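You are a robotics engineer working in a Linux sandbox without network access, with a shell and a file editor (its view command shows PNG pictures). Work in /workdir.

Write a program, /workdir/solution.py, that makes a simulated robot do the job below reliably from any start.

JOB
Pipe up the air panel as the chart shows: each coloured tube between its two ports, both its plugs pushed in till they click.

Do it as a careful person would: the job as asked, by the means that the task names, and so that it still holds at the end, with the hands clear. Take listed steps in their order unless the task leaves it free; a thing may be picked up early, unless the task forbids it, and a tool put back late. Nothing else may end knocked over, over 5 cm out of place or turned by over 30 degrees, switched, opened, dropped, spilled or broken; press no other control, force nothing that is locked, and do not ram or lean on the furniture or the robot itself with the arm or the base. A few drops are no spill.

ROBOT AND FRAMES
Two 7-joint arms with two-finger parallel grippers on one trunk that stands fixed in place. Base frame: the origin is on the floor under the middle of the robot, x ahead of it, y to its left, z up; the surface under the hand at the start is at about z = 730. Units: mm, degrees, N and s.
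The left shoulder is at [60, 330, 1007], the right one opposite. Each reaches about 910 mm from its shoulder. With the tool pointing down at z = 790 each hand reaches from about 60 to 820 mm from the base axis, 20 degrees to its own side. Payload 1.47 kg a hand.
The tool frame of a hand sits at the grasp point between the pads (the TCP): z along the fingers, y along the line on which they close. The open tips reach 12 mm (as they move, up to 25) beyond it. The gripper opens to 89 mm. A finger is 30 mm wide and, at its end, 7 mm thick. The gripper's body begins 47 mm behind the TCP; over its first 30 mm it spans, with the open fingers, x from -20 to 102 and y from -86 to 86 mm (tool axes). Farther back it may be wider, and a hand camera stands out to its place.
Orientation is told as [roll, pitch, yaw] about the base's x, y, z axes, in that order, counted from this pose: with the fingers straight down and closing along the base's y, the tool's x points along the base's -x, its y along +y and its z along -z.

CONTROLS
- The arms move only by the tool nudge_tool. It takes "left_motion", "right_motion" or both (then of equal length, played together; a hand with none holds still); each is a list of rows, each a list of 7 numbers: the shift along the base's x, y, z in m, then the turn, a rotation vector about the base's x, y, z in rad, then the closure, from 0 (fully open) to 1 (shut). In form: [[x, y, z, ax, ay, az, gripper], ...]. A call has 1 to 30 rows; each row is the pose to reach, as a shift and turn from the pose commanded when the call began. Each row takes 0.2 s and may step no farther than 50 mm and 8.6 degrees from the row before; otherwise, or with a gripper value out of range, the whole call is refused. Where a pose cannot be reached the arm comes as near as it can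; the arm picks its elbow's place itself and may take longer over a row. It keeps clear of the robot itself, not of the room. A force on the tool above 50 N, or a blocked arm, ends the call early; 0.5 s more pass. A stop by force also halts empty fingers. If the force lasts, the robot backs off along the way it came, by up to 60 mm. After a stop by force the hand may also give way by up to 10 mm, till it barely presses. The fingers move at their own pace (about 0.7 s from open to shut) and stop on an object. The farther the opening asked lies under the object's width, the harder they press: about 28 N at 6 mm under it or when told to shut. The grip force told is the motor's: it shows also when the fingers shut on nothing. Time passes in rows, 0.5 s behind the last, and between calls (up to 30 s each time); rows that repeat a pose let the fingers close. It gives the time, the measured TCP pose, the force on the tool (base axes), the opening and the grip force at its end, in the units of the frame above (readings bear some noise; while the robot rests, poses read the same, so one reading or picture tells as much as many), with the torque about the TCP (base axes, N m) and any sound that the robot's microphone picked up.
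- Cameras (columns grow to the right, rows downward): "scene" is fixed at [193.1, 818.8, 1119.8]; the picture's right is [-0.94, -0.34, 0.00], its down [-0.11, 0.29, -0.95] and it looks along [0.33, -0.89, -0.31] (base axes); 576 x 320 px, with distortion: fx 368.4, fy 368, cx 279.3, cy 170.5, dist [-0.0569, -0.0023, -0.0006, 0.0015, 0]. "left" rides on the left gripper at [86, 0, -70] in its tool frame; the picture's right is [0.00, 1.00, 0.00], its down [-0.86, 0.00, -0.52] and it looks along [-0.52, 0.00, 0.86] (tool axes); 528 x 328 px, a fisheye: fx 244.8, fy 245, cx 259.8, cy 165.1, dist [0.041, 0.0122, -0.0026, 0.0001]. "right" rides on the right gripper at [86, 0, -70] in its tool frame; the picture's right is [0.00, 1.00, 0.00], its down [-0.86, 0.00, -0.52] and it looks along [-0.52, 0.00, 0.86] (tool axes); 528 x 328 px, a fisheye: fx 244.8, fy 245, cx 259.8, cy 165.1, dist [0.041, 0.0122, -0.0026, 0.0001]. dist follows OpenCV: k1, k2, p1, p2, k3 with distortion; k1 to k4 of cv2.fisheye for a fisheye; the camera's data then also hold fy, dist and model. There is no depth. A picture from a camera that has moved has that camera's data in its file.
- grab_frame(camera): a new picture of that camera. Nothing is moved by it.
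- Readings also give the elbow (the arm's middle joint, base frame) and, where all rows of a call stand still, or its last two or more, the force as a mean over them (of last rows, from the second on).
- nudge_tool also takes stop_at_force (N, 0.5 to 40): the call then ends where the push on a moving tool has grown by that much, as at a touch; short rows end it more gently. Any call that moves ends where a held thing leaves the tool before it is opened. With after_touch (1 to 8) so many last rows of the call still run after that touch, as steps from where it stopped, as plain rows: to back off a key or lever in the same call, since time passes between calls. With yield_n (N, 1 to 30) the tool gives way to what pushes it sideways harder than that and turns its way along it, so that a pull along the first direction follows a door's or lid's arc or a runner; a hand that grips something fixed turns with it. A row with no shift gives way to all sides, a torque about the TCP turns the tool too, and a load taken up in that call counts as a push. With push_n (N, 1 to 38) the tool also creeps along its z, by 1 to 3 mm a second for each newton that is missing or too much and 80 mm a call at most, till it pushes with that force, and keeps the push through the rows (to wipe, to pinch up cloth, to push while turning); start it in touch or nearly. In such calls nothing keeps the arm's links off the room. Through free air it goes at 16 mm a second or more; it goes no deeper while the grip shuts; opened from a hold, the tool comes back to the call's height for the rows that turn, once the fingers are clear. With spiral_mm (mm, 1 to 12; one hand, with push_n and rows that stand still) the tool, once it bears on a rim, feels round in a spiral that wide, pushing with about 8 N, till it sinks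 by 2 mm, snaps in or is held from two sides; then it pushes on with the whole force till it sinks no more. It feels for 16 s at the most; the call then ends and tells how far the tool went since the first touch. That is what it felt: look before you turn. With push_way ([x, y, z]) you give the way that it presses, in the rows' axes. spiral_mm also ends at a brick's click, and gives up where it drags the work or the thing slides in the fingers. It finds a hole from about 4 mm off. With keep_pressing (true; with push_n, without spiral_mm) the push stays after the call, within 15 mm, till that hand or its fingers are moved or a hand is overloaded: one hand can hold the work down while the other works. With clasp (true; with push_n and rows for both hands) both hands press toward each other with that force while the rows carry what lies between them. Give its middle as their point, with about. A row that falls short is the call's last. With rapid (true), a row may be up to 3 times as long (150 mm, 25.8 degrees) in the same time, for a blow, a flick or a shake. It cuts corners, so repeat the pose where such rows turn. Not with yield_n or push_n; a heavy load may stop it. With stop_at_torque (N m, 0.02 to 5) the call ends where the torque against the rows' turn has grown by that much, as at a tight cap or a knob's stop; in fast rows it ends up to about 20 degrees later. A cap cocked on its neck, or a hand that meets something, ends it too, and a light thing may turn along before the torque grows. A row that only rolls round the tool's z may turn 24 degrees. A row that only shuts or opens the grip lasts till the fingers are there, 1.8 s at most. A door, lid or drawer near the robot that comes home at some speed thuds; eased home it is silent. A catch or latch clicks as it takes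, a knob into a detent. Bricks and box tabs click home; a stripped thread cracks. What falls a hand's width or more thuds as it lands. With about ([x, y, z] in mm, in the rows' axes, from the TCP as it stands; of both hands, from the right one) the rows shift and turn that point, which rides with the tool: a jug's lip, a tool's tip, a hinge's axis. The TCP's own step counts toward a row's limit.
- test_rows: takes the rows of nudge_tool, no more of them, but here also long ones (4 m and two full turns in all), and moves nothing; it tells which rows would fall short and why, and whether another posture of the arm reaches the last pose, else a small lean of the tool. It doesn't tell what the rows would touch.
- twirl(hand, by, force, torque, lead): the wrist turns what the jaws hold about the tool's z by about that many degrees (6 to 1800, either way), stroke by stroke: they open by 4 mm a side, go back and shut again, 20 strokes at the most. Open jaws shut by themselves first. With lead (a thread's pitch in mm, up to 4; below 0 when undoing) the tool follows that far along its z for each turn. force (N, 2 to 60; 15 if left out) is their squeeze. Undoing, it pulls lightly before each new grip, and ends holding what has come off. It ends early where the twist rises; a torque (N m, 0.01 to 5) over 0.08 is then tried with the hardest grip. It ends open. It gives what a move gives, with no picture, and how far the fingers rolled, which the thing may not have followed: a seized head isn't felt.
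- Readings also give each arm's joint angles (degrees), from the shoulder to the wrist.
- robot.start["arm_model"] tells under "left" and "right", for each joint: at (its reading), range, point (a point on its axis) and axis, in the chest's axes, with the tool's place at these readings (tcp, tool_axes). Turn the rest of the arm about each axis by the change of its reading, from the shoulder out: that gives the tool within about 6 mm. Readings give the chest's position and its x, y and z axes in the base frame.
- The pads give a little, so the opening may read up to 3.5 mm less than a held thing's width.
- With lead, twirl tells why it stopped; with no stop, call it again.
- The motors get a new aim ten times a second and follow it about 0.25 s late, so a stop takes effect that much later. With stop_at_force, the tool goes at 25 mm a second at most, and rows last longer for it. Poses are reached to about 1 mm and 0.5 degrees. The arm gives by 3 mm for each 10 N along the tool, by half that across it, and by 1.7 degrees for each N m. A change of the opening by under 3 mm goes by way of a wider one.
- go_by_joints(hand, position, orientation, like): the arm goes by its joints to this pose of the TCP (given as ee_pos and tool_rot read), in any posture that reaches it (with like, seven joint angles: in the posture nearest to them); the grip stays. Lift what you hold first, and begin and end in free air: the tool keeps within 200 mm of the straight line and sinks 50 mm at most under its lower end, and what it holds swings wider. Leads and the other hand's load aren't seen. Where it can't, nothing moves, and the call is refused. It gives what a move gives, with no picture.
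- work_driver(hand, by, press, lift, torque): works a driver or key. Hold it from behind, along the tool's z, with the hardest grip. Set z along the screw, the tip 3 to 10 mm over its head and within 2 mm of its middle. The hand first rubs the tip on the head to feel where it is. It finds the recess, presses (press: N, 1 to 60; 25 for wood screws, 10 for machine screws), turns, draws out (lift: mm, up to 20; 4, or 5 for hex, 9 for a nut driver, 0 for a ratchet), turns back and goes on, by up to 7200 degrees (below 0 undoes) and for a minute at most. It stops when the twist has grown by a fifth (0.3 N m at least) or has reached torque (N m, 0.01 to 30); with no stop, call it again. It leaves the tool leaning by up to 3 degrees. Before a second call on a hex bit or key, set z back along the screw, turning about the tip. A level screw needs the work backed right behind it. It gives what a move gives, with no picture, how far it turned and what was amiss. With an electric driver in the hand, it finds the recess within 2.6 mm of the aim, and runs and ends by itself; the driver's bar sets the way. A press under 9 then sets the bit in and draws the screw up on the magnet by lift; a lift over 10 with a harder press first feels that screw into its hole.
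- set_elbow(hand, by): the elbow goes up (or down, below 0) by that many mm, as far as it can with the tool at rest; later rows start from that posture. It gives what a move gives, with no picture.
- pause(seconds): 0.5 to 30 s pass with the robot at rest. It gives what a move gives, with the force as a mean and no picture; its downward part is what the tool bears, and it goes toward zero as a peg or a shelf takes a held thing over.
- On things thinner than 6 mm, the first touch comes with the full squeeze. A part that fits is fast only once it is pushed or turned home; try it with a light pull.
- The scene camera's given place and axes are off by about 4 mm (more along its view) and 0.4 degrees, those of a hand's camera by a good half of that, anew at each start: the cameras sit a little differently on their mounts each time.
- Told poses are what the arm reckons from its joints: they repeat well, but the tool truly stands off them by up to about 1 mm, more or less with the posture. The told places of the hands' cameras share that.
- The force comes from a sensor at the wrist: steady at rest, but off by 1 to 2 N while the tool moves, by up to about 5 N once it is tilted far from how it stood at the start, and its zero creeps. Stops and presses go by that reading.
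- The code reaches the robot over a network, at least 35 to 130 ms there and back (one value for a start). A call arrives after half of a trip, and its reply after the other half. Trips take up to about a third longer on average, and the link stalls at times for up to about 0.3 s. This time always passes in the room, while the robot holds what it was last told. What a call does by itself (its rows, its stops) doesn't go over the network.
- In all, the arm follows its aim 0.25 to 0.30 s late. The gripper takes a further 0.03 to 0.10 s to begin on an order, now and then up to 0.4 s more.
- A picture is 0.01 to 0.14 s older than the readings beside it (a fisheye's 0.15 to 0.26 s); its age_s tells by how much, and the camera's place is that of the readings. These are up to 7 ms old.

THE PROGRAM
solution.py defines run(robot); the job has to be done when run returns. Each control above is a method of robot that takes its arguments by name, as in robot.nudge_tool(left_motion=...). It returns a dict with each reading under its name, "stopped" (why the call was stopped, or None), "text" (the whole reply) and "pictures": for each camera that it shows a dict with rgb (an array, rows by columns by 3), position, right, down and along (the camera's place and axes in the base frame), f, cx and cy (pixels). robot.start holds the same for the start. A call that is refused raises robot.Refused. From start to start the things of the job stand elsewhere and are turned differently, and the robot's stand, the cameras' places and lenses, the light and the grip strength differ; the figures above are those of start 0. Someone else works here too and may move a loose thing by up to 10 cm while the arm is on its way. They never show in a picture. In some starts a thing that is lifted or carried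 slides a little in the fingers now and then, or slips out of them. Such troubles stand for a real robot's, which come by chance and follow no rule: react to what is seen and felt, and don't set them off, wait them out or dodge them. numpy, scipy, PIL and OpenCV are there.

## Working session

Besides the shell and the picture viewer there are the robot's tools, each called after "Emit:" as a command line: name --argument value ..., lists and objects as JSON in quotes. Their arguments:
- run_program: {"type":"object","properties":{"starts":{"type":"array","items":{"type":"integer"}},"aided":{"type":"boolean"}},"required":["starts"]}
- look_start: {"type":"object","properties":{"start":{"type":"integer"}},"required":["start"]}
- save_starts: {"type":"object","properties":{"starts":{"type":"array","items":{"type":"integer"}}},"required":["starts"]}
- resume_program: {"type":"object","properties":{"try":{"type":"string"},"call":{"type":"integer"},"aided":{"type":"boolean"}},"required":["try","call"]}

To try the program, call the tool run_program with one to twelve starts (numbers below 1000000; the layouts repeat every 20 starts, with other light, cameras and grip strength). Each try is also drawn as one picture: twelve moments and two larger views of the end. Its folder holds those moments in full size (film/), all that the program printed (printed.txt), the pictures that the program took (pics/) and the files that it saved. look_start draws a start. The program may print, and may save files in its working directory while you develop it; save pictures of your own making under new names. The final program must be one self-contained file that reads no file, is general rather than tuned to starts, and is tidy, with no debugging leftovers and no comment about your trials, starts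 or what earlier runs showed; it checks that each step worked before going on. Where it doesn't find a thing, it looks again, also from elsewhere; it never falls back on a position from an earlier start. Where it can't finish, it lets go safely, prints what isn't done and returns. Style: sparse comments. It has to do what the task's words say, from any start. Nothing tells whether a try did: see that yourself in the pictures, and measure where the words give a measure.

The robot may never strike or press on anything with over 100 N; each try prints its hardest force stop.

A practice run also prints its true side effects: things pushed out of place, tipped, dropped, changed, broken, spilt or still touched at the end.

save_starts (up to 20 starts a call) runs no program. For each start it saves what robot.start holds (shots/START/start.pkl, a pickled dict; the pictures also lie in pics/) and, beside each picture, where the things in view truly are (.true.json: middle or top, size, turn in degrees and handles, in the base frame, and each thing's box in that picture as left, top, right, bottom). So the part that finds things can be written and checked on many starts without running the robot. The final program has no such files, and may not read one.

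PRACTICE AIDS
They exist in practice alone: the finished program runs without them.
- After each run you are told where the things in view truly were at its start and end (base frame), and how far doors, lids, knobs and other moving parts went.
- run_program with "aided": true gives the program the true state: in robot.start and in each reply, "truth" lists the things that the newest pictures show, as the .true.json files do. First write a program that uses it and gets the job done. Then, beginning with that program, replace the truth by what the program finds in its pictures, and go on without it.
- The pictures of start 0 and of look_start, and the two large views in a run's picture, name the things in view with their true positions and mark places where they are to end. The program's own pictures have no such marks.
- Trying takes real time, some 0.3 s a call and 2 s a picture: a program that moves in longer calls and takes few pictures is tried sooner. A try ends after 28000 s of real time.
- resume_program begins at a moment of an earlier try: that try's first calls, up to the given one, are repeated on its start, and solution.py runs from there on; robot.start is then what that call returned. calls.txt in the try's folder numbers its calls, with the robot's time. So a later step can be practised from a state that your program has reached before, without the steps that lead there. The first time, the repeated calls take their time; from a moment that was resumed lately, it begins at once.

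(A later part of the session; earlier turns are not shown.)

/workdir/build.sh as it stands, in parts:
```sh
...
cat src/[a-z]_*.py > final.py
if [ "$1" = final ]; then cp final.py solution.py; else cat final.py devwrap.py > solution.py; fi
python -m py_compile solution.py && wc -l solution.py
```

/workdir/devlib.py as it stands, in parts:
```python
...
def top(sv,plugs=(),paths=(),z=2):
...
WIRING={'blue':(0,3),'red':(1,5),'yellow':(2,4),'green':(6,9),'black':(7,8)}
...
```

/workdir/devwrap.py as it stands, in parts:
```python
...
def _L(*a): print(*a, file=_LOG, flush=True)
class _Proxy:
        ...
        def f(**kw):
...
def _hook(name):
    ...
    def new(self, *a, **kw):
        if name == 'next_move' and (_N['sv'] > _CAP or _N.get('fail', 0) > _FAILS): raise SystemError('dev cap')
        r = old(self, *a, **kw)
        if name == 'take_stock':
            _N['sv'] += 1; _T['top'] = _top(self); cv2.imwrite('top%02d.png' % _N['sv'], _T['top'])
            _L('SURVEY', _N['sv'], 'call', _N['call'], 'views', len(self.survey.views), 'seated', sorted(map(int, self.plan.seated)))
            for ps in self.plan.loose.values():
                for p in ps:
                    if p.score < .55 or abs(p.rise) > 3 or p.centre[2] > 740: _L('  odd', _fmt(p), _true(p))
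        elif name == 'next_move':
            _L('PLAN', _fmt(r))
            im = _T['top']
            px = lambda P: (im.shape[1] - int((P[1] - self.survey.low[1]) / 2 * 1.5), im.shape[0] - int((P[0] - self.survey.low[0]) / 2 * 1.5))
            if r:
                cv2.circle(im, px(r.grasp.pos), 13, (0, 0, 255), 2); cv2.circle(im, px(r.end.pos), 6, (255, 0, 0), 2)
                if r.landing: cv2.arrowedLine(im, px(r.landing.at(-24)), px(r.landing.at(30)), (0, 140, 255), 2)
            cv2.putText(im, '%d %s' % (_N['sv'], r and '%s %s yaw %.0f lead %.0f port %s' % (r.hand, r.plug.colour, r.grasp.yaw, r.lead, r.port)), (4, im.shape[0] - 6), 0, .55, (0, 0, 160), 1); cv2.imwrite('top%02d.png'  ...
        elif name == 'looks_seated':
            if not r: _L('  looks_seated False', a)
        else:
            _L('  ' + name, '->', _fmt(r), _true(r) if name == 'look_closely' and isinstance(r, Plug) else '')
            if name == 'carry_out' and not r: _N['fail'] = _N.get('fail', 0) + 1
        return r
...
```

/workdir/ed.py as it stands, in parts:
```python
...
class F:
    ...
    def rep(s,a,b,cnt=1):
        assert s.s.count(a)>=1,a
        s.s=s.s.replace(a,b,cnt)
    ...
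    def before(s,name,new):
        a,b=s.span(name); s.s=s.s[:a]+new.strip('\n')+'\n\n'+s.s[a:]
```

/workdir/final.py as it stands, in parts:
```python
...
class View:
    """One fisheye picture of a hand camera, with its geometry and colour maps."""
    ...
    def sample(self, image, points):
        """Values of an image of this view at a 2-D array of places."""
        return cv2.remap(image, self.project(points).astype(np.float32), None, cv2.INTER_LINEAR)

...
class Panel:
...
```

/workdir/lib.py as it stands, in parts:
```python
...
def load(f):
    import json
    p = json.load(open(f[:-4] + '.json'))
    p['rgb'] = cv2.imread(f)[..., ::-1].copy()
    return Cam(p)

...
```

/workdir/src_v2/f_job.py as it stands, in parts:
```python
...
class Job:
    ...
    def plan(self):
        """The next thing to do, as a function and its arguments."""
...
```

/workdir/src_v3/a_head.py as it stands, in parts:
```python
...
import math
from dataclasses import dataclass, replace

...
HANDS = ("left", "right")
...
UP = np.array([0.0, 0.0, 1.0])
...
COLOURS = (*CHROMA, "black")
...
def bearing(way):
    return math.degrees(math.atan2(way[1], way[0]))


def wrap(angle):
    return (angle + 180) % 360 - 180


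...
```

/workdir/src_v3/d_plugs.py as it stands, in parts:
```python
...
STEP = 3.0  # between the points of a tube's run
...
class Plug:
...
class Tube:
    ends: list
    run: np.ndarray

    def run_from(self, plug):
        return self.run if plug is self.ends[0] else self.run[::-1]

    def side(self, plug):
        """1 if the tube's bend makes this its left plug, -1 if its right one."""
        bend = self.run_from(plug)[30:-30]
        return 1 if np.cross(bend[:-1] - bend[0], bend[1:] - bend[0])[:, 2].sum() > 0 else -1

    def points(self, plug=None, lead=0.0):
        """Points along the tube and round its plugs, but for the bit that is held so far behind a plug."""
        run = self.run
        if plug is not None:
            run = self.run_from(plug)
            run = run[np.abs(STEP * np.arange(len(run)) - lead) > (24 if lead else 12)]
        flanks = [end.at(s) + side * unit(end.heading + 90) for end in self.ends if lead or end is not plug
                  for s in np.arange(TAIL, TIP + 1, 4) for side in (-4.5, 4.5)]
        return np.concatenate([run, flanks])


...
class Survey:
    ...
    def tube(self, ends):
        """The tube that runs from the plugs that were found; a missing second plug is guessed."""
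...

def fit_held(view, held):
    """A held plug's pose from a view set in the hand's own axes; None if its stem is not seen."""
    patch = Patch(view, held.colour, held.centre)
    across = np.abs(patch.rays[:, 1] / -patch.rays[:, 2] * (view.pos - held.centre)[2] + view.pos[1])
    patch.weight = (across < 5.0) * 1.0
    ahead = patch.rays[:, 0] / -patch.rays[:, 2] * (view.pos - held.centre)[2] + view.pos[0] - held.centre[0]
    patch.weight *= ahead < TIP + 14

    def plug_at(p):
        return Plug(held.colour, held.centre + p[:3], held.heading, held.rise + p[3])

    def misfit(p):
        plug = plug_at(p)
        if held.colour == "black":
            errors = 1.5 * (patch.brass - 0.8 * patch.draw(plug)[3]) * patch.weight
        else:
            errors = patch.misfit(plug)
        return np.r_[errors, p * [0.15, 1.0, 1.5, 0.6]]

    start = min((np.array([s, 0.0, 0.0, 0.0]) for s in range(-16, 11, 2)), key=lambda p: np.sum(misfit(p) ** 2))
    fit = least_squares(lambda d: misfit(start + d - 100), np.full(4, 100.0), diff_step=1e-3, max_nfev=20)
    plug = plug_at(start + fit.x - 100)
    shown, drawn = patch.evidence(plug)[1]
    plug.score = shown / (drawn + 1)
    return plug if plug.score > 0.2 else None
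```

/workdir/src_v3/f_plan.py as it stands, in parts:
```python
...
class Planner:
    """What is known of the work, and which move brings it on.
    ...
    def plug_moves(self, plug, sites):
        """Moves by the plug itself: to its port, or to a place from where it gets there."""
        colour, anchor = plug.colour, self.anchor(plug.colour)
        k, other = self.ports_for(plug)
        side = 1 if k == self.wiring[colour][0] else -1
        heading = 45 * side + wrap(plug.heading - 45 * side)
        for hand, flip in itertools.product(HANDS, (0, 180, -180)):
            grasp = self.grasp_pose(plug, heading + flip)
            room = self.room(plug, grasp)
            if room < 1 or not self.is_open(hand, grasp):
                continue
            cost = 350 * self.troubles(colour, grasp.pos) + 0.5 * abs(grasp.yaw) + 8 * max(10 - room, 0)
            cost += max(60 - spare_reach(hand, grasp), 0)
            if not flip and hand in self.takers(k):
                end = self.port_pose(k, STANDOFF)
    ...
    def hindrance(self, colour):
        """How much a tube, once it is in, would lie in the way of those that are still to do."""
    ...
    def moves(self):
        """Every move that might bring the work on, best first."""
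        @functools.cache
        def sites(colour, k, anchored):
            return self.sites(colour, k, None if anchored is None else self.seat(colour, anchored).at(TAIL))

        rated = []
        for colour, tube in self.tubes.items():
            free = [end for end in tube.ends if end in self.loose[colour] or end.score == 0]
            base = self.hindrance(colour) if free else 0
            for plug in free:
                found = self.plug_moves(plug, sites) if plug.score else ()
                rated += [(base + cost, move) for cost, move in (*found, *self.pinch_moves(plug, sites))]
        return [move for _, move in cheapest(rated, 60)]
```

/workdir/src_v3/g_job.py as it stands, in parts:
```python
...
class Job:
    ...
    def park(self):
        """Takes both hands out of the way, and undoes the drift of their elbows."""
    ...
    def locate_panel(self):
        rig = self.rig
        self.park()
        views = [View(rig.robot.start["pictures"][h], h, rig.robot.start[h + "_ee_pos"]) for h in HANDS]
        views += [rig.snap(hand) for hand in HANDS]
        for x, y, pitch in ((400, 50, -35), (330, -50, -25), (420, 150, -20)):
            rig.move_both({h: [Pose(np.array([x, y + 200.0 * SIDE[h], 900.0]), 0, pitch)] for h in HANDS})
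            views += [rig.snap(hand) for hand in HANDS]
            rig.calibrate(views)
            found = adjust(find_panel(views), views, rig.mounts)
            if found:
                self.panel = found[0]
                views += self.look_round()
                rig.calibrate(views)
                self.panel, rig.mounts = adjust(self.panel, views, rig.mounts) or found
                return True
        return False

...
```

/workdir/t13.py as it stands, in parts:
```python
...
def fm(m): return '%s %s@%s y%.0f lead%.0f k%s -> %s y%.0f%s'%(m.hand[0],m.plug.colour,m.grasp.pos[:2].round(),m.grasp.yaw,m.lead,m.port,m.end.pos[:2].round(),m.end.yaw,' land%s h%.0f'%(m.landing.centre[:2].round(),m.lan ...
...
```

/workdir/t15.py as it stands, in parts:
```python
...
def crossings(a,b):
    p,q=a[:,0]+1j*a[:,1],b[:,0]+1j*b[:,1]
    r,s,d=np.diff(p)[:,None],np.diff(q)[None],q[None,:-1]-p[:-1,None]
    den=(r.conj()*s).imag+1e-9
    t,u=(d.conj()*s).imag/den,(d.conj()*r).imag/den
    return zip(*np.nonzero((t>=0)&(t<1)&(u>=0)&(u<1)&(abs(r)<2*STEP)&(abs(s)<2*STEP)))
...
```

```bash
cd /workdir; python - <<'E'
from ed import F
with F('src/a_head.py') as f:
    f.rep('import dataclass, replace','import dataclass, field, replace')
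with F('src/d_plugs.py') as f:
    f.rep('''    run: np.ndarray

''','''    run: np.ndarray
    crossings: list = field(default_factory=list)  # index along the run, other colour, whether it lies on top

''')
    f.before('points','''
    def winding(self, plug):
        """By how many degrees the tube turns on its way to a plug."""
        run = self.run_from(plug)[::-2]
        return wrap(np.diff([bearing(way) for way in np.diff(run, axis=0)])).sum()

    def tangle(self, plug):
        """How many crossings hold the tube when it is lifted by a plug."""
        above, count = set(), 0
        for _, colour, on_top in sorted(self.crossings, reverse=plug is not self.ends[0]):
            if on_top:
                above.add(colour)
            count += colour in above
        return count
''')
    f.rep('''def fit_held(''','''def strip_along(run, i):
    """Places 1 mm apart on and beside 60 mm of a tube."""
    steps = np.clip(i + np.arange(-30, 31) / STEP, 0, len(run) - 1)
    line = np.stack([np.interp(steps, np.arange(len(run)), column) for column in run.T], -1)
    line[:, 2] = np.median(line[:, 2])
    across = np.cross(np.gradient(line, axis=0), UP)
    across /= np.linalg.norm(across, axis=1, keepdims=True) + 1e-6
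    return line[:, None] + across[:, None] * np.arange(-9, 10)[:, None]


def lies_on_top(views, strips):
    """Whether the first of two crossing tubes is the one whose colour runs on unbroken."""
    vote = 0.0
    for view in views:
        if min(view.sample(view.clear, strip).mean() for strip in strips) < 0.97:
            continue
        seen = np.array([view.sample(view.rgb, strip) for strip in strips], float)
        seen = (seen - np.median(seen, (0, 1, 2)))[:, :, 5:-5]
        strongest = np.linalg.norm(seen, axis=-1).argmax(-1)[..., None, None]
        inks = np.median(np.take_along_axis(seen, strongest, 2), (1, 2))
        first, second = ((one[20:-20] @ unmix).max(1).min() for one, unmix in zip(seen, np.linalg.pinv(inks).T))
        vote += (first - second) / np.linalg.norm(view.pos - strips[0][30, 9]) ** 4
    return vote > 0


def find_crossings(views, a, b):
    """Notes in two tubes where they cross, and which lies on top."""
    p, q = (tube.run[:, 0] + 1j * tube.run[:, 1] for tube in (a, b))
    r, s, apart = np.diff(p)[:, None], np.diff(q), q[:-1] - p[:-1, None]
    shares = np.array([(apart.conj() * way).imag for way in (s, r)]) / ((r.conj() * s).imag + 1e-9)
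    for i, j in zip(*np.nonzero(((shares >= 0) & (shares < 1)).all(0))):
        upper = lies_on_top(views, [strip_along(a.run, i), strip_along(b.run, j)])
        a.crossings.append((i, b.ends[0].colour, not upper))
        b.crossings.append((j, a.ends[0].colour, upper))


def fit_held(''')
with F('src/f_plan.py') as f:
    f.rep('''        heading = 45 * side + wrap(plug.heading - 45 * side)
''','''        heading = wrap(plug.heading)
        untwisted = self.tubes[colour].winding(plug) + 180 * side
        if abs(heading) > 110 and heading * untwisted < 0 and anchor is not None:
            heading -= math.copysign(360, heading)
''')
    f.rep('''                rated += [(base + cost, move) for''','''                hold = 130 * tube.tangle(plug) ** 2
                rated += [(base + hold + cost, move) for''')
    f.rep('''        for hand, flip in itertools.product(HANDS, (0, 180, -180)):''','''        for hand, flip in itertools.product(HANDS, (0, 180, -180)):''')
with F('src/g_job.py') as f:
    f.rep('''                break
        self.park()
''','''                break
        unfinished = [tube for colour, tube in plan.tubes.items() if not plan.seated.issuperset(plan.wiring[colour])]
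        for a, b in itertools.combinations(unfinished, 2):
            find_crossings(views, a, b)
        self.park()
''')
with F('devwrap.py') as f:
    f.rep("sorted(map(int, self.plan.seated)))","sorted(map(int, self.plan.seated)))\n            _L('  tangle', {c: [t.tangle(e) for e in t.ends] for c, t in self.plan.tubes.items() if t.crossings})")
E
cat > t16.py <<'E'
from devlib import *
from t13 import fm
D=pickle.load(open('cr.pkl','rb'))
def mk(d): v=View.__new__(View); v.__dict__=d; return v
for name,((o,yaw),vs,T) in D.items():
    if not name.startswith('7'): continue
    P=Planner(Panel(o,yaw),WIRING); vs=[mk(v) for v in vs]
    for c,(ends,run) in T.items(): P.loose[c]=[Plug(*e) for e in ends]; P.tubes[c]=Tube(P.loose[c],run)
    for a,b in itertools.combinations(P.tubes.values(),2): find_crossings(vs,a,b)
    print(name,{c[:3]:(''.join(('u' if u else 'o')+x[0] for _,x,u in sorted(t.crossings)),[t.tangle(e) for e in t.ends]) for c,t in P.tubes.items() if t.crossings},{c[:3]:P.hindrance(c) for c in COLOURS})
    print('      ',fm(P.moves()[0]),[int(t.winding(t.ends[0])+180*t.side(t.ends[0])) for t in P.tubes.values()])
E
python t16.py
```

```text
7_0 {'gre': ('ubobub', [3, 3]), 'blu': ('ogugog', [2, 2])} {'red': np.int64(300), 'yel': np.int64(720), 'gre': np.int64(360), 'blu': np.int64(300), 'bla': 0}
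       r black@[ 543. -158.] y33 lead0 k8 -> [ 579. -192.] y-0 land[ 523. -107.] h-0 [-1, 1, -2, -4, -1]
7_1 {'blu': ('ub', [1, 1]), 'bla': ('ob', [0, 0])} {'red': np.int64(840), 'yel': np.int64(360), 'gre': np.int64(540), 'blu': np.int64(720), 'bla': np.int64(180)}
       l black@[461. 142.] y20 lead0 k7 -> [580.  29.] y-0 land[524. -61.] h-0 [1, 2, 2, 0, 0]
7_2 {'yel': ('ug', [1, 1]), 'gre': ('oyub', [1, 1]), 'blu': ('og', [0, 0])} {'red': np.int64(540), 'yel': np.int64(360), 'gre': np.int64(420), 'blu': np.int64(360), 'bla': 0}
       r black@[ 446. -168.] y-5 lead0 k7 -> [ 531. -170.] y-0 land[ 475. -260.] h-0 [0, -1, 16, 2, 3]
7_5 {'blu': ('ub', [1, 1]), 'bla': ('ob', [0, 0])} {'red': np.int64(900), 'yel': np.int64(360), 'gre': np.int64(540), 'blu': np.int64(720), 'bla': 0}
       l black@[343. 121.] y29 lead0 k7 -> [480.  29.] y-0 land[424. -61.] h-0 [0, -2, 1, 0, 1]
7_8 {'blu': ('ubob', [2, 1]), 'bla': ('ubob', [2, 1])} {'red': np.int64(360), 'yel': np.int64(360), 'gre': np.int64(360), 'blu': np.int64(300), 'bla': np.int64(120)}
       l black@[532.  82.] y-12 lead0 k7 -> [580.  29.] y-0 land[ 404. -180.] h-0 [0, -2, 0, -4, -2]
7_10 {'blu': ('ub', [1, 1]), 'bla': ('ob', [0, 0])} {'red': np.int64(360), 'yel': np.int64(180), 'gre': np.int64(1260), 'blu': np.int64(300), 'bla': np.int64(180)}
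       l yellow@[480. 546.] y-26 lead0 k2 -> [482. 289.] y-0 land[426. 149.] h-0 [0, 0, 1, -1, 2]
7_12 {'gre': ('obob', [0, 0]), 'blu': ('ugug', [2, 2])} {'red': np.int64(840), 'yel': np.int64(300), 'gre': np.int64(360), 'blu': 1080, 'bla': 0}
       r black@[ 461. -229.] y9 lead0 k8 -> [ 480. -241.] y-0 land[ 424. -155.] h-0 [0, 1, -2, -7, 3]
7_13 {'yel': ('ogog', [0, 0]), 'gre': ('uyuy', [2, 2]), 'blu': ('ub', [1, 1]), 'bla': ('ob', [0, 0])} {'red': np.int64(1080), 'yel': np.int64(900), 'gre': np.int64(1260), 'blu': np.int64(300), 'bla': np.int64(300)}
       l blue@[425.  53.] y25 lead0 k0 -> [481. 379.] y-0 land[425. 109.] h-0 [0, 0, -4, -2, -10]
7_15 {} {'red': np.int64(660), 'yel': np.int64(360), 'gre': np.int64(360), 'blu': np.int64(360), 'bla': 0}
       l black@[422. -28.] y9 lead0 k7 -> [531. -21.] y-0 land[ 474. -111.] h-0 [0, -2, -5, -13, 5]
7_17 {'red': ('ob', [0, 0]), 'gre': ('ob', [0, 0]), 'blu': ('ugobub', [2, 3]), 'bla': ('urubob', [3, 2])} {'red': np.int64(720), 'yel': 1080, 'gre': np.int64(300), 'blu': np.int64(180), 'bla': np.int64(180)}
       r green@[428. 175.] y12 lead0 k6 -> [579.  19.] y-0 land[ 522. -216.] h-0 [0, -2, 1, 2, 0]
7_19 {'red': ('ub', [1, 1]), 'bla': ('or', [0, 0])} {'red': np.int64(720), 'yel': np.int64(300), 'gre': np.int64(480), 'blu': np.int64(720), 'bla': 0}
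       r black@[595. -43.] y22 lead0 k7 -> [630. -21.] y0 land[ 574. -111.] h0 [-4, 2, 0, -2, -1]
```

```bash
cd /workdir && ls && cat build.sh && wc -l src/*.py && cat src/a_head.py src/b_view.py src/c_panel.py
```

```text
__pycache__
brief.sh
build.sh
cr.pkl
cross.py
dev.py
devlib.py
devwrap.py
ed.py
exp1.py
exp2.py
exp3.py
f_job_old.py
final.py
ins.py
kin.py
lay.pkl
lay.py
lib.py
mont.py
mot.py
mounts.pkl
pics
runs
shots
solution.py
src
src_v1
src_v2
src_v3
start0
t1.py
t10.py
t11.py
t12.py
t13.py
t14.py
t15.py
t16.py
t2.py
t3.py
t4.py
t5.py
t6.py
t7.py
t8.py
t9.py
top.py
tops.py
v
#!/bin/bash
cd /workdir
cat src/[a-z]_*.py > final.py
if [ "$1" = final ]; then cp final.py solution.py; else cat final.py devwrap.py > solution.py; fi
python -m py_compile solution.py && wc -l solution.py
   51 src/a_head.py
  123 src/b_view.py
  121 src/c_panel.py
  302 src/d_plugs.py
  159 src/e_rig.py
  278 src/f_plan.py
  268 src/g_job.py
    4 src/z_run.py
 1306 total
"""Pipes up the air panel: reads the chart, then plugs each tube into its two ports."""
import copy
import functools
import itertools
import math
from dataclasses import dataclass, field, replace

import cv2
import numpy as np
from scipy import ndimage
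from scipy.optimize import least_squares
from scipy.spatial import cKDTree
from scipy.spatial.transform import Rotation

HANDS = ("left", "right")
SIDE = {"left": 1, "right": -1}
SHOULDER = {"left": np.array([60.0, 330.0, 1007.0]), "right": np.array([60.0, -330.0, 1007.0])}
UP = np.array([0.0, 0.0, 1.0])
MOUNT = np.array([86.0, 0.0, -70.0])
MOUNT_AXES = np.array([[0, 1, 0], [-0.8562, 0, -0.5166], [-0.5166, 0, 0.8562]])
TABLE = 730.0

# The panel's ports from left to right: offset along its face, and their common height.
PORT_NAMES = ("OUT", "kicker A", "kicker B", "P", "1", "2", "3", "4", "lift A", "lift B")
PORT_OFFSETS = np.array([330.0, 245.0, 140.0, 45.0, 0.0, -40.0, -80.0, -120.0, -190.0, -320.0])
PORT_HEIGHT = 45.0
TABLE_DEPTH = 310.0  # so far before the face there is surely table

# Chroma of each tube colour against the grey table; black has none.
CHROMA = {"red": (0.85, 0.48), "yellow": (0.21, 0.78), "green": (-0.6, 0.11), "blue": (-0.3, -0.72)}
COLOURS = (*CHROMA, "black")


def unit(angle):
    return np.array([math.cos(math.radians(angle)), math.sin(math.radians(angle)), 0.0])


def bearing(way):
    return math.degrees(math.atan2(way[1], way[0]))


def wrap(angle):
    return (angle + 180) % 360 - 180


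def turn(yaw=0.0, pitch=0.0):
    return Rotation.from_euler("xyz", [0, pitch, yaw], degrees=True)


def ramp(x, zero, one):
    return np.clip((x - zero) / (one - zero), 0, 1)


# ---------------------------------------------------------------- pictures

class View:
    """One fisheye picture of a hand camera, with its geometry and colour maps."""

    def __init__(self, picture, hand, tcp):
        self.rgb = np.asarray(picture["rgb"])
        self.hand, self.tcp = hand, np.array(tcp, float)
        self.pos = np.array(picture["position"], float)
        self.axes = np.array([picture["right"], picture["down"], picture["along"]], float)
        self.tool = MOUNT_AXES.T @ self.axes
        self.focal = np.array([picture["f"], picture["fy"]])
        self.centre = np.array([picture["cx"], picture["cy"]])
        self.dist = np.array(picture["dist"], float)
        self.clear = np.ones(self.rgb.shape[:2], np.float32)

    def mount(self, place, axes):
        """Puts the camera where it truly sits on the tool."""
        self.pos, self.axes = self.tcp + place @ self.tool, axes @ self.tool

    def spread(self, angle):
        k, t = self.dist, angle * angle
        return 1 + t * (k[0] + t * (k[1] + t * (k[2] + t * k[3])))

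    def project(self, points):
        q = (points - self.pos) @ self.axes.T
        r = np.hypot(q[..., 0], q[..., 1]) + 1e-9
        angle = np.arctan2(r, q[..., 2])
        return q[..., :2] * (angle * self.spread(angle) / r)[..., None] * self.focal + self.centre

    def ray(self, pixels):
        m = (pixels - self.centre) / self.focal
        r = np.hypot(m[..., 0], m[..., 1]) + 1e-9
        angle = r
        for _ in range(6):
            angle = r / self.spread(angle)
        return np.concatenate([m * (np.sin(angle) / r)[..., None], np.cos(angle)[..., None]], -1) @ self.axes

    def on_plane(self, pixels, origin, normal):
        ray = self.ray(pixels)
        return self.pos + ray * ((origin - self.pos) @ normal / (ray @ normal))[..., None]

    def sample(self, image, points):
        """Values of an image of this view at a 2-D array of places."""
        return cv2.remap(image, self.project(points).astype(np.float32), None, cv2.INTER_LINEAR)

    def develop(self, white):
        """Sets how much of each tube colour, and of brass, every pixel shows."""
        rgb = self.rgb.astype(np.float32) / white.astype(np.float32)
        light = rgb.mean(-1)
        ground = cv2.medianBlur(np.clip(light * 150, 0, 255).astype(np.uint8), 61).astype(np.float32) / 150
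        scale = light + 0.15 * np.clip(ground, 0.3, 1)
        a = (rgb[..., 0] - rgb[..., 1]) / scale
        b = ((rgb[..., 0] + rgb[..., 1]) / 2 - rgb[..., 2]) / scale
        chroma = np.hypot(a, b) + 1e-6
        self.maps = {}
        for colour, (p, q) in CHROMA.items():
            full = math.hypot(p, q)
            along = (a * p + b * q) / full
            self.maps[colour] = ramp(along / full, 0.08, 0.75) * ramp(along / chroma, 0.86, 0.96)
        self.maps["black"] = ramp(light / (ground + 0.01), 0.85, 0.52) * ramp(chroma, 0.2, 0.1)
        self.brass = ramp(b, 0.06, 0.5) * ramp(b / chroma, 0.72, 0.88)

    def table_colour(self):
        x, y = np.mgrid[300:560:6.0, -450:550:6.0]
        points = np.stack([x, y, np.full_like(x, TABLE)], -1)
        seen = self.sample(self.clear, points) > 0.9
        return np.median(self.sample(self.rgb, points)[seen], 0) if seen.sum() > 100 else None


FINGER_EDGES = np.array([[[-15, 44.4, -20], [-15, 44.4, 9]], [[-12, 44.4, 12], [10, 44.4, 12]],
                         [[15, 47.5, 12], [15, 50, 12]], [[15, 51.4, 10], [15, 51.4, 1]]])
FINGER_DEPTH = 2.5  # the pads' rounded edges make the fingers look this much nearer


def find_mount(views):
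    """The camera's true place in the tool frame, from the outline of the open fingers."""
    brightest = np.max([v.rgb.mean(-1) for v in views], 0)
    lens = copy.copy(views[0])
    lens.axes = MOUNT_AXES
    edges = np.concatenate([FINGER_EDGES, FINGER_EDGES * [1, -1, 1]])
    points = np.concatenate([np.linspace(a, b, 8) for a, b in edges])
    ahead = points + 0.01 * np.repeat(edges[:, 1] - edges[:, 0], 8, 0)

    def outline(place):
        lens.pos = place
        pixels = lens.project(points)
        t = lens.project(ahead) - pixels
        return pixels, t[:, ::-1] * [1, -1] * (np.sign(points[:, 1]) / np.linalg.norm(t, axis=1))[:, None]

    def level(pixels):
        return ndimage.map_coordinates(brightest, np.moveaxis(pixels, -1, 0)[::-1], order=1)

    def contrast(place):
        pixels, out = outline(place)
        return np.minimum(level(pixels + 2 * out), 90).mean() - level(pixels - 2 * out).mean()

    place = max(MOUNT + np.mgrid[-6:7, -6:7, -9:10:1.5].reshape(3, -1).T @ MOUNT_AXES, key=contrast)
    steps = np.arange(-4, 4.01, 0.25)
    for _ in range(2):
        pixels, out = outline(place)
        profile = level(pixels[:, None] + steps[:, None] * out[:, None])
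        dark, bright = profile[:, :4].mean(1, keepdims=True), profile[:, -4:].mean(1, keepdims=True)
        edge = pixels + out * (4.125 - 8.25 * ramp(profile, dark, np.maximum(bright, dark + 1)).mean(1))[:, None]
        sharp = (bright - dark)[:, 0] > 30
        if sharp.sum() < 24:
            return MOUNT
        place = least_squares(lambda p: ((outline(p)[0] - edge) * out).sum(1)[sharp], place,
                              loss="soft_l1", f_scale=0.3).x
    return place - FINGER_DEPTH * MOUNT_AXES[2]


def find_clear(views):
    """Which pixels are hidden neither by the open gripper nor by the lens's rim."""
    brightest = np.max([v.rgb.mean(-1) for v in views], 0)
    rows, cols = np.indices(brightest.shape)
    hidden = (brightest < 0.42 * np.median(brightest)) & (rows > 180)
    hidden |= (rows > 300) | (np.hypot(cols - views[0].centre[0], rows - views[0].centre[1]) > 268)
    hidden = cv2.morphologyEx(hidden.astype(np.uint8), cv2.MORPH_CLOSE, np.ones((13, 13), np.uint8))
    clear = 1 - cv2.dilate(hidden, np.ones((7, 7), np.uint8)).astype(np.float32)
    return np.pad(clear[2:-2, 2:-2], 2)


# ---------------------------------------------------------------- panel and chart

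@dataclass
class Panel:
    origin: np.ndarray
    yaw: float

    @property
    def inward(self):
        return unit(self.yaw)

    @property
    def leftward(self):
        return unit(self.yaw + 90)

    def port(self, k):
        return self.origin + PORT_OFFSETS[k] * self.leftward

    def place(self, gap, offset, height=0.0):
        """The point so far before the face, to the left of port 1 and over the table."""
        return self.origin - gap * self.inward + offset * self.leftward + (height - PORT_HEIGHT) * UP

    def gap(self, points):
        return (self.origin - points) @ self.inward

    def offset(self, points):
        return (points - self.origin) @ self.leftward

    @property
    def table(self):
        return self.origin[2] - PORT_HEIGHT


def find_ring(view, panel, guess, reach=9.0):
    """Where a port's brass ring shows on the panel's face, near a guess."""
    steps = np.arange(-reach - 10, reach + 10.1, 0.5)
    patch = guess + steps[:, None, None] * UP + steps[None, :, None] * panel.leftward
    radius = np.hypot(*np.mgrid[-20:21, -20:21]) / 2
    blur = 1.6 * np.linalg.norm(guess - view.pos) / view.focal[0]
    ring = cv2.GaussianBlur(((radius > 3) & (radius < 7.5)).astype(np.float32), (0, 0), blur)
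    match = cv2.matchTemplate(view.sample(view.brass, patch), ring, cv2.TM_CCOEFF_NORMED)
    i, j = np.unravel_index(match.argmax(), match.shape)
    if match[i, j] < 0.75 or not (0 < i < len(match) - 1 and 0 < j < len(match) - 1):
        return None
    if view.sample(view.clear, patch[i:i + 41, j:j + 41]).mean() < 0.9:
        return None
    fine = [0.25 * (a - c) / (a - 2 * b + c) for a, b, c in (match[i - 1:i + 2, j], match[i, j - 1:j + 2])]
    return patch[i + 20, j + 20] + fine[0] * UP + fine[1] * panel.leftward


def find_panel(views):
    """Where the row of ten brass rings fits best."""
    cell = 2.0
    x, y = np.mgrid[400:900:cell, -750:850:cell]
    plane = np.stack([x, y, np.full_like(x, TABLE + PORT_HEIGHT)], -1)
    spots = np.zeros(x.shape, np.float32)
    for view in views:
        brass = view.sample(view.brass * view.clear, plane)
        spots += np.clip(cv2.GaussianBlur(brass, (0, 0), 2) - cv2.GaussianBlur(brass, (0, 0), 6), -0.1, 0.12)
    best, panel = -np.inf, None
    for yaw in np.arange(-15, 15.1, 0.5):
        shifts = np.round(np.outer(PORT_OFFSETS, unit(yaw + 90)[:2]) / cell).astype(int)
        score = sum(np.roll(spots, -s, (0, 1)) for s in shifts)
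        if score.max() > best:
            best, panel = score.max(), Panel(plane[np.unravel_index(score.argmax(), score.shape)], yaw)
    return panel


def adjust(panel, views, mounts):
    """Fits the panel and both camera mounts to the rings; None unless nearly all rings are seen."""
    seen = [(v, k, find_ring(v, panel, panel.port(k))) for v in views for k in range(10)]
    seen = [(v, k, v.project(ring)) for v, k, ring in seen if ring is not None]
    if len({k for _, k, _ in seen}) < 9:
        return None

    def unpack(p):
        fitted = {}
        for hand, change in zip(HANDS, p[4:].reshape(2, 6)):
            swing = Rotation.from_rotvec(change[:3], degrees=True)
            fitted[hand] = swing.apply(mounts[hand][0]) + change[3:], swing.apply(mounts[hand][1])
        return Panel(p[:3], p[3]), fitted

    def misfit(p):
        trial, fitted = unpack(p)
        errors = [p[4:] / np.tile([0.3, 0.3, 0.3, 0.5, 0.5, 0.5], 2), [(trial.table - TABLE) / 1.0]]
        for view, k, pixel in seen:
            lens = copy.copy(view)
            lens.mount(*fitted[view.hand])
            errors.append((lens.project(trial.port(k)) - pixel) / 0.5)
        return np.concatenate(errors)

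    return unpack(least_squares(misfit, np.r_[panel.origin, panel.yaw, np.zeros(12)], loss="soft_l1").x)


def read_chart(view, panel):
    """Each colour's two ports, left one first, from the chart's row of dots; None if unclear."""
    inks = np.stack([cv2.GaussianBlur(view.maps[c] * view.clear, (0, 0), 1.3) for c in COLOURS])
    ink = inks.max(0)
    spots = ink - cv2.GaussianBlur(ink, (0, 0), 5)
    rows, cols = np.nonzero((spots == ndimage.maximum_filter(spots, 5)) & (spots > 0.15))
    rays = view.ray(np.stack([cols, rows], -1))
    rays = rays[(rays @ panel.inward > 0.4) & (np.abs(rays[:, 2]) < 0.5)]
    rays = rays / (rays @ panel.inward)[:, None]
    apart = rays[:, None] - rays[None]
    across = apart @ panel.leftward
    left, right = np.nonzero((across > 0.45) & (across < 1.6) & (np.abs(apart[..., 2]) < 0.25 * across))
    if not len(left):
        return None

    # The dots are spaced like the ports, seen in perspective.
    share = ((PORT_OFFSETS[0] - PORT_OFFSETS) / np.ptp(PORT_OFFSETS))[:, None]
    depth = np.geomspace(0.7, 1.43, 25)[:, None, None, None]
    dots = rays[left, None] * (1 - share) + rays[right, None] * share * depth
    pixels = view.project(view.pos + dots.reshape(-1, 10, 3))
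    seen = np.stack([ndimage.map_coordinates(layer, pixels.T[::-1], order=1).T for layer in inks], -1)
    score = np.sort(seen, 1)[:, -2].sum(-1) + 3 * seen.max(-1).min(-1)
    best = seen[score.argmax()]
    wiring = {colour: tuple(np.flatnonzero(best.argmax(-1) == k)) for k, colour in enumerate(COLOURS)}
    return wiring if best.max(-1).min() > 0.35 and all(len(ports) == 2 for ports in wiring.values()) else None
```

```bash
cd /workdir && cat src/d_plugs.py
```

```text
# ---------------------------------------------------------------- plugs and tubes

# A plug along its axis, from its middle: brass stem, coloured body, ferrule and the tube's first bit.
TIP, SHOULDER_AT, BACK, TAIL = 24.0, 12.0, -14.0, -24.0
BODY_RADIUS = 6.5
TUBE_LENGTH = 420.0
STEP = 3.0  # between the points of a tube's run
PARTS = ((TAIL - 8, TAIL, 2.0), (TAIL, BACK, 3.8), (BACK, SHOULDER_AT, BODY_RADIUS), (SHOULDER_AT, TIP, 2.5))


@dataclass(eq=False)
class Plug:
    colour: str
    centre: np.ndarray
    heading: float
    rise: float = 0.0
    score: float = 0.0

    @property
    def axis(self):
        return unit(self.heading) * math.cos(math.radians(self.rise)) + UP * math.sin(math.radians(self.rise))

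    def at(self, s):
        return self.centre + s * self.axis


@dataclass
class Tube:
    ends: list
    run: np.ndarray
    crossings: list = field(default_factory=list)  # index along the run, other colour, whether it lies on top

    def run_from(self, plug):
        return self.run if plug is self.ends[0] else self.run[::-1]

    def side(self, plug):
        """1 if the tube's bend makes this its left plug, -1 if its right one."""
        bend = self.run_from(plug)[30:-30]
        return 1 if np.cross(bend[:-1] - bend[0], bend[1:] - bend[0])[:, 2].sum() > 0 else -1

    def winding(self, plug):
        """By how many degrees the tube turns on its way to a plug."""
        run = self.run_from(plug)[::-2]
        return wrap(np.diff([bearing(way) for way in np.diff(run, axis=0)])).sum()

    def tangle(self, plug):
        """How many crossings hold the tube when it is lifted by a plug."""
        above, count = set(), 0
        for _, colour, on_top in sorted(self.crossings, reverse=plug is not self.ends[0]):
            if on_top:
                above.add(colour)
            count += colour in above
        return count

    def points(self, plug=None, lead=0.0):
        """Points along the tube and round its plugs, but for the bit that is held so far behind a plug."""
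        run = self.run
        if plug is not None:
            run = self.run_from(plug)
            run = run[np.abs(STEP * np.arange(len(run)) - lead) > (24 if lead else 12)]
        flanks = [end.at(s) + side * unit(end.heading + 90) for end in self.ends if lead or end is not plug
                  for s in np.arange(TAIL, TIP + 1, 4) for side in (-4.5, 4.5)]
        return np.concatenate([run, flanks])


class Patch:
    """The pixels of one view round a plug, to be compared with a drawing of it."""

    def __init__(self, view, colour, centre, radius=40.0):
        self.pos, self.colour = view.pos, colour
        self.pixel = np.linalg.norm(centre - view.pos) / view.focal[0]
        u, v = view.project(centre)
        rows, cols = np.indices(view.clear.shape)
        near = (np.hypot(cols - u, rows - v) < radius / self.pixel) & (view.clear > 0.5)
        if self.pixel < 0.9:
            near &= (rows + cols) % 2 == 0
        self.rays = view.ray(np.stack([cols[near], rows[near]], -1))
        self.paint, self.brass = view.maps[colour][near], view.brass[near]
        others = np.max([view.maps[c][near] for c in CHROMA if c not in (colour, "yellow")], 0)
        self.weight = 1 - 0.8 * others

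    def draw(self, plug):
        """How much of each pixel the tube, ferrule, body and stem cover."""
        axis, offset = plug.axis, self.pos - plug.centre
        cos = self.rays @ axis
        sin = np.sqrt(np.maximum(1 - cos * cos, 1e-3))
        side = np.abs(self.rays @ np.cross(axis, offset)) / sin
        along = (offset @ axis - cos * (self.rays @ offset)) / (sin * sin)
        soft = 2.2 * self.pixel
        covers = []
        for start, end, radius in PARTS:
            cap = np.sqrt(np.maximum(radius ** 2 - side ** 2, 0)) * np.abs(cos) / sin
            inside = (np.minimum(along - start, end - along) + cap) * sin
            covers.append(np.clip((radius - side) / soft + 0.5, 0, 1) * np.clip(inside / soft + 0.5, 0, 1))
        free = 1.0
        for k in range(4) if offset @ axis < 0 else range(3, -1, -1):
            covers[k], free = covers[k] * free, free * (1 - covers[k])
        return covers

    def misfit(self, plug):
        tube, _, body, stem = self.draw(plug)
        if self.colour == "yellow":
            return (self.paint - body - 0.7 * (tube + stem)) * self.weight
        return np.r_[(self.paint - body - 0.7 * tube) * self.weight, 1.5 * (self.brass - 0.8 * stem) * self.weight]

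    def evidence(self, plug):
        """Sums for the share of the body and the stem that show, and of paint beside the plug."""
        tube, ferrule, body, stem = self.draw(plug)
        return np.array([[part @ (seen * self.weight), part @ self.weight] for part, seen in
                         ((body ** 2, self.paint), (stem ** 2, self.brass), (ferrule ** 2, self.paint))])


def fit_plug(views, colour, centre, table, headings=range(0, 360, 20)):
    """The pose of a plug near a place that best explains the pictures, with a score up to 1."""
    patches = [p for p in (Patch(v, colour, centre) for v in views) if len(p.rays) > 150]
    patches = sorted(patches, key=lambda p: p.pixel)[:4]
    if not patches:
        return None
    lying = table + BODY_RADIUS

    def misfit(p, hold=1.0):
        plug = Plug(colour, p[:3], p[3], p[4])
        sunk = max(lying + 10 * abs(math.sin(math.radians(p[4]))) - p[2], 0)
        priors = [hold * 0.05 * (p[2] - lying), hold * 0.04 * p[4], sunk]
        return np.concatenate([patch.misfit(plug) for patch in patches] + [priors])

    def refine(p, hold=1.0):
        return least_squares(lambda d: misfit(p + d - 100, hold), np.full(5, 100.0), diff_step=2e-3,
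                             x_scale=[1, 1, 1, 4, 4], max_nfev=12, xtol=1e-4, ftol=1e-3)

    starts = sorted((np.array([*(centre + unit(h)), h, 0.0]) for h in headings), key=lambda p: np.sum(misfit(p) ** 2))
    starts = starts[:1] + [p for p in starts if abs(wrap(p[3] - starts[0][3])) > 90][:1]
    start, fit = min(((p, refine(p)) for p in starts), key=lambda pair: pair[1].cost)
    pose = start + fit.x - 100
    if pose[2] < lying + 2.5 and abs(pose[4]) < 7:
        pose = pose + refine(pose, 200).x - 100
    plug = Plug(colour, pose[:3], wrap(pose[3]), pose[4])
    sums = sum(patch.evidence(plug) for patch in patches)
    body, stem, ferrule = sums[:, 0] / (sums[:, 1] + 1)
    plug.score = body * (0.5 + 0.5 * ramp(stem, 0.1, 0.45)) * (1 - 0.5 * ramp(ferrule, 0.5, 0.9))
    return plug


class Survey:
    """Where each colour lies before the panel, seen from several places at once."""

    CELL = 2.0

    def __init__(self, views, panel, low, high):
        self.views, self.panel, self.low = views, panel, np.array(low, float)
        x, y = np.mgrid[low[0]:high[0]:self.CELL, low[1]:high[1]:self.CELL]
        self.grid = np.stack([x, y, np.full_like(x, panel.table)], -1)
        self.line, self.line_z, self.blob, self.blob_z = np.zeros((4, len(COLOURS), *x.shape), np.float32)
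        disc = cv2.getStructuringElement(cv2.MORPH_ELLIPSE, (7, 7)).astype(np.float32)
        logs = [np.log(np.dstack([v.maps[c] for c in COLOURS]) + 0.06) for v in views]
        gap, offset = panel.gap(self.grid), panel.offset(self.grid)
        beside = (offset > PORT_OFFSETS[0] + 60) | (offset < PORT_OFFSETS[-1] - 70)
        self.beyond = gap > TABLE_DEPTH
        for height in np.arange(3.0, 66.0, 3.5):
            points = self.grid + height * UP
            total, weights = 0.0, 0.0
            for view, log in zip(views, logs):
                pixels = view.project(points).astype(np.float32)
                weight = cv2.remap(view.clear, pixels, None, cv2.INTER_LINEAR)
                weight *= np.minimum(330 ** 2 / np.sum((points - view.pos) ** 2, -1), 1) ** 1.5
                total = total + weight[..., None] * cv2.remap(log, pixels, None, cv2.INTER_LINEAR)
                weights = weights + weight
            seen = np.exp((total + 0.03 * math.log(0.06)) / (weights[..., None] + 0.03)) - 0.06
            seen *= ((gap > (2 if height > 30 else 14)) | beside)[..., None] * (1 - 0.002 * height)
            seen[self.beyond, -1] = 0
            for k in range(len(COLOURS)):
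                layer = seen[..., k].astype(np.float32)
                for best, z, value in ((self.line, self.line_z, layer),
                                       (self.blob, self.blob_z, cv2.filter2D(layer, -1, disc / disc.sum()))):
                    z[k][value > best[k]] = height
                    np.maximum(best[k], value, out=best[k])

    def plugs(self, colour, count, skip=()):
        """The best plugs of a colour, leaving out those at the places to skip."""
        k = COLOURS.index(colour)
        blob = self.blob[k].copy()
        for place in skip:
            blob[np.linalg.norm((self.grid - place)[..., :2], axis=-1) < 20] = 0
        found = []
        for _ in range(count + 4):
            at = np.unravel_index(blob.argmax(), blob.shape)
            if blob[at] < 0.25 or sum(p.score > 0.7 for p in found) >= count:
                break
            near = np.linalg.norm(self.grid - self.grid[at], axis=-1) < 14
            near &= (blob > 0.75 * blob[at]) & (np.abs(self.blob_z[k] - self.blob_z[k][at]) < 8)
            centre = self.grid[near].mean(0) + max(self.blob_z[k][near].mean(), BODY_RADIUS) * UP
            plug = fit_plug(self.views, colour, centre, self.panel.table)
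            blob[np.linalg.norm(self.grid - self.grid[at], axis=-1) < 12] = 0
            if plug is None or plug.score < 0.4:
                continue
            for s in (-10, 0, 10):
                blob[np.linalg.norm((self.grid - plug.at(s))[..., :2], axis=-1) < 9] = 0
            if all(np.linalg.norm(plug.centre - place) > 11 for place in [*skip, *(p.centre for p in found)]):
                found.append(plug)
        return sorted(found, key=lambda p: -p.score)[:count]

    def follow(self, plug, length, worth):
        """The smooth line of a given length from a plug's tail that gathers the most worth, and how much."""
        bends = np.radians([0, 2, -2, 5, -5, 9, -9, 14, -14, 21, -21, 30, -30])
        paths = np.array([[complex(*plug.at(TAIL)[:2])]])
        heading, score = np.radians([plug.heading + 180]), np.zeros(1)
        for _ in range(round(length / (2 * STEP))):
            heading = (heading[:, None] + bends).ravel()
            parent = np.arange(len(heading)) // len(bends)
            ahead = paths[parent, -1:] + np.outer(np.exp(1j * heading), [STEP, 2 * STEP])
            score = (score[:, None] - 3.5 * bends ** 2).ravel() + self.read(worth, ahead).mean(1)
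            order = np.argsort(-score)
            kinds = np.round(ahead[order, 1] / 1.5) + 1e4 * np.round(heading[order] / 0.1)
            keep = order[np.sort(np.unique(kinds, return_index=True)[1])[:300]]
            paths, heading, score = np.hstack([paths[parent[keep]], ahead[keep]]), heading[keep], score[keep]
        height = ndimage.median_filter(self.read(self.line_z[COLOURS.index(plug.colour)], paths[0]), 15)
        return np.stack([paths[0].real, paths[0].imag, self.panel.table + height], -1), score[0]

    def read(self, layer, places):
        cells = (places - complex(*self.low)) / self.CELL
        return ndimage.map_coordinates(layer, [cells.real, cells.imag], order=1)

    def tube(self, ends):
        """The tube that runs from the plugs that were found; a missing second plug is guessed."""
        line = self.line[COLOURS.index(ends[0].colour)]
        worth = np.maximum(ramp(line - 0.7 * ndimage.median_filter(line, 9), 0.05, 0.6), 0.25 * self.beyond)
        if len(ends) == 1:
            run = self.follow(ends[0], TUBE_LENGTH, worth)[0]
            heading = bearing(run[-1] - run[-5])
            return Tube([*ends, Plug(ends[0].colour, run[-1] - TAIL * unit(heading), heading)], run)
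        rated = []
        for a, b in (ends, ends[::-1]):
            first, score = self.follow(a, TUBE_LENGTH / 2, worth)
            taken = cKDTree(first[:-8, :2]).query(self.grid[..., :2], distance_upper_bound=5)[0] < 5
            second, more = self.follow(b, TUBE_LENGTH / 2, worth * (1 - 0.7 * taken))
            rated.append((score + more, Tube([a, b], np.concatenate([first, second[-2::-1]]))))
        return max(rated, key=lambda pair: pair[0])[1]


def strip_along(run, i):
    """Places 1 mm apart on and beside 60 mm of a tube."""
    steps = np.clip(i + np.arange(-30, 31) / STEP, 0, len(run) - 1)
    line = np.stack([np.interp(steps, np.arange(len(run)), column) for column in run.T], -1)
    line[:, 2] = np.median(line[:, 2])
    across = np.cross(np.gradient(line, axis=0), UP)
    across /= np.linalg.norm(across, axis=1, keepdims=True) + 1e-6
    return line[:, None] + across[:, None] * np.arange(-9, 10)[:, None]


def lies_on_top(views, strips):
    """Whether the first of two crossing tubes is the one whose colour runs on unbroken."""
    vote = 0.0
    for view in views:
        if min(view.sample(view.clear, strip).mean() for strip in strips) < 0.97:
            continue
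        seen = np.array([view.sample(view.rgb, strip) for strip in strips], float)
        seen = (seen - np.median(seen, (0, 1, 2)))[:, :, 5:-5]
        strongest = np.linalg.norm(seen, axis=-1).argmax(-1)[..., None, None]
        inks = np.median(np.take_along_axis(seen, strongest, 2), (1, 2))
        first, second = ((one[20:-20] @ unmix).max(1).min() for one, unmix in zip(seen, np.linalg.pinv(inks).T))
        vote += (first - second) / np.linalg.norm(view.pos - strips[0][30, 9]) ** 4
    return vote > 0


def find_crossings(views, a, b):
    """Notes in two tubes where they cross, and which lies on top."""
    p, q = (tube.run[:, 0] + 1j * tube.run[:, 1] for tube in (a, b))
    r, s, apart = np.diff(p)[:, None], np.diff(q), q[:-1] - p[:-1, None]
    shares = np.array([(apart.conj() * way).imag for way in (s, r)]) / ((r.conj() * s).imag + 1e-9)
    for i, j in zip(*np.nonzero(((shares >= 0) & (shares < 1)).all(0))):
        upper = lies_on_top(views, [strip_along(a.run, i), strip_along(b.run, j)])
        a.crossings.append((i, b.ends[0].colour, not upper))
        b.crossings.append((j, a.ends[0].colour, upper))


def fit_held(view, held):
    """A held plug's pose from a view set in the hand's own axes; None if its stem is not seen."""
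    patch = Patch(view, held.colour, held.centre)
    across = np.abs(patch.rays[:, 1] / -patch.rays[:, 2] * (view.pos - held.centre)[2] + view.pos[1])
    patch.weight = (across < 5.0) * 1.0
    ahead = patch.rays[:, 0] / -patch.rays[:, 2] * (view.pos - held.centre)[2] + view.pos[0] - held.centre[0]
    patch.weight *= ahead < TIP + 14

    def plug_at(p):
        return Plug(held.colour, held.centre + p[:3], held.heading, held.rise + p[3])

    def misfit(p):
        plug = plug_at(p)
        if held.colour == "black":
            errors = 1.5 * (patch.brass - 0.8 * patch.draw(plug)[3]) * patch.weight
        else:
            errors = patch.misfit(plug)
        return np.r_[errors, p * [0.15, 1.0, 1.5, 0.6]]

    start = min((np.array([s, 0.0, 0.0, 0.0]) for s in range(-16, 11, 2)), key=lambda p: np.sum(misfit(p) ** 2))
    fit = least_squares(lambda d: misfit(start + d - 100), np.full(4, 100.0), diff_step=1e-3, max_nfev=20)
    plug = plug_at(start + fit.x - 100)
    shown, drawn = patch.evidence(plug)[1]
    plug.score = shown / (drawn + 1)
    return plug if plug.score > 0.2 else None
```

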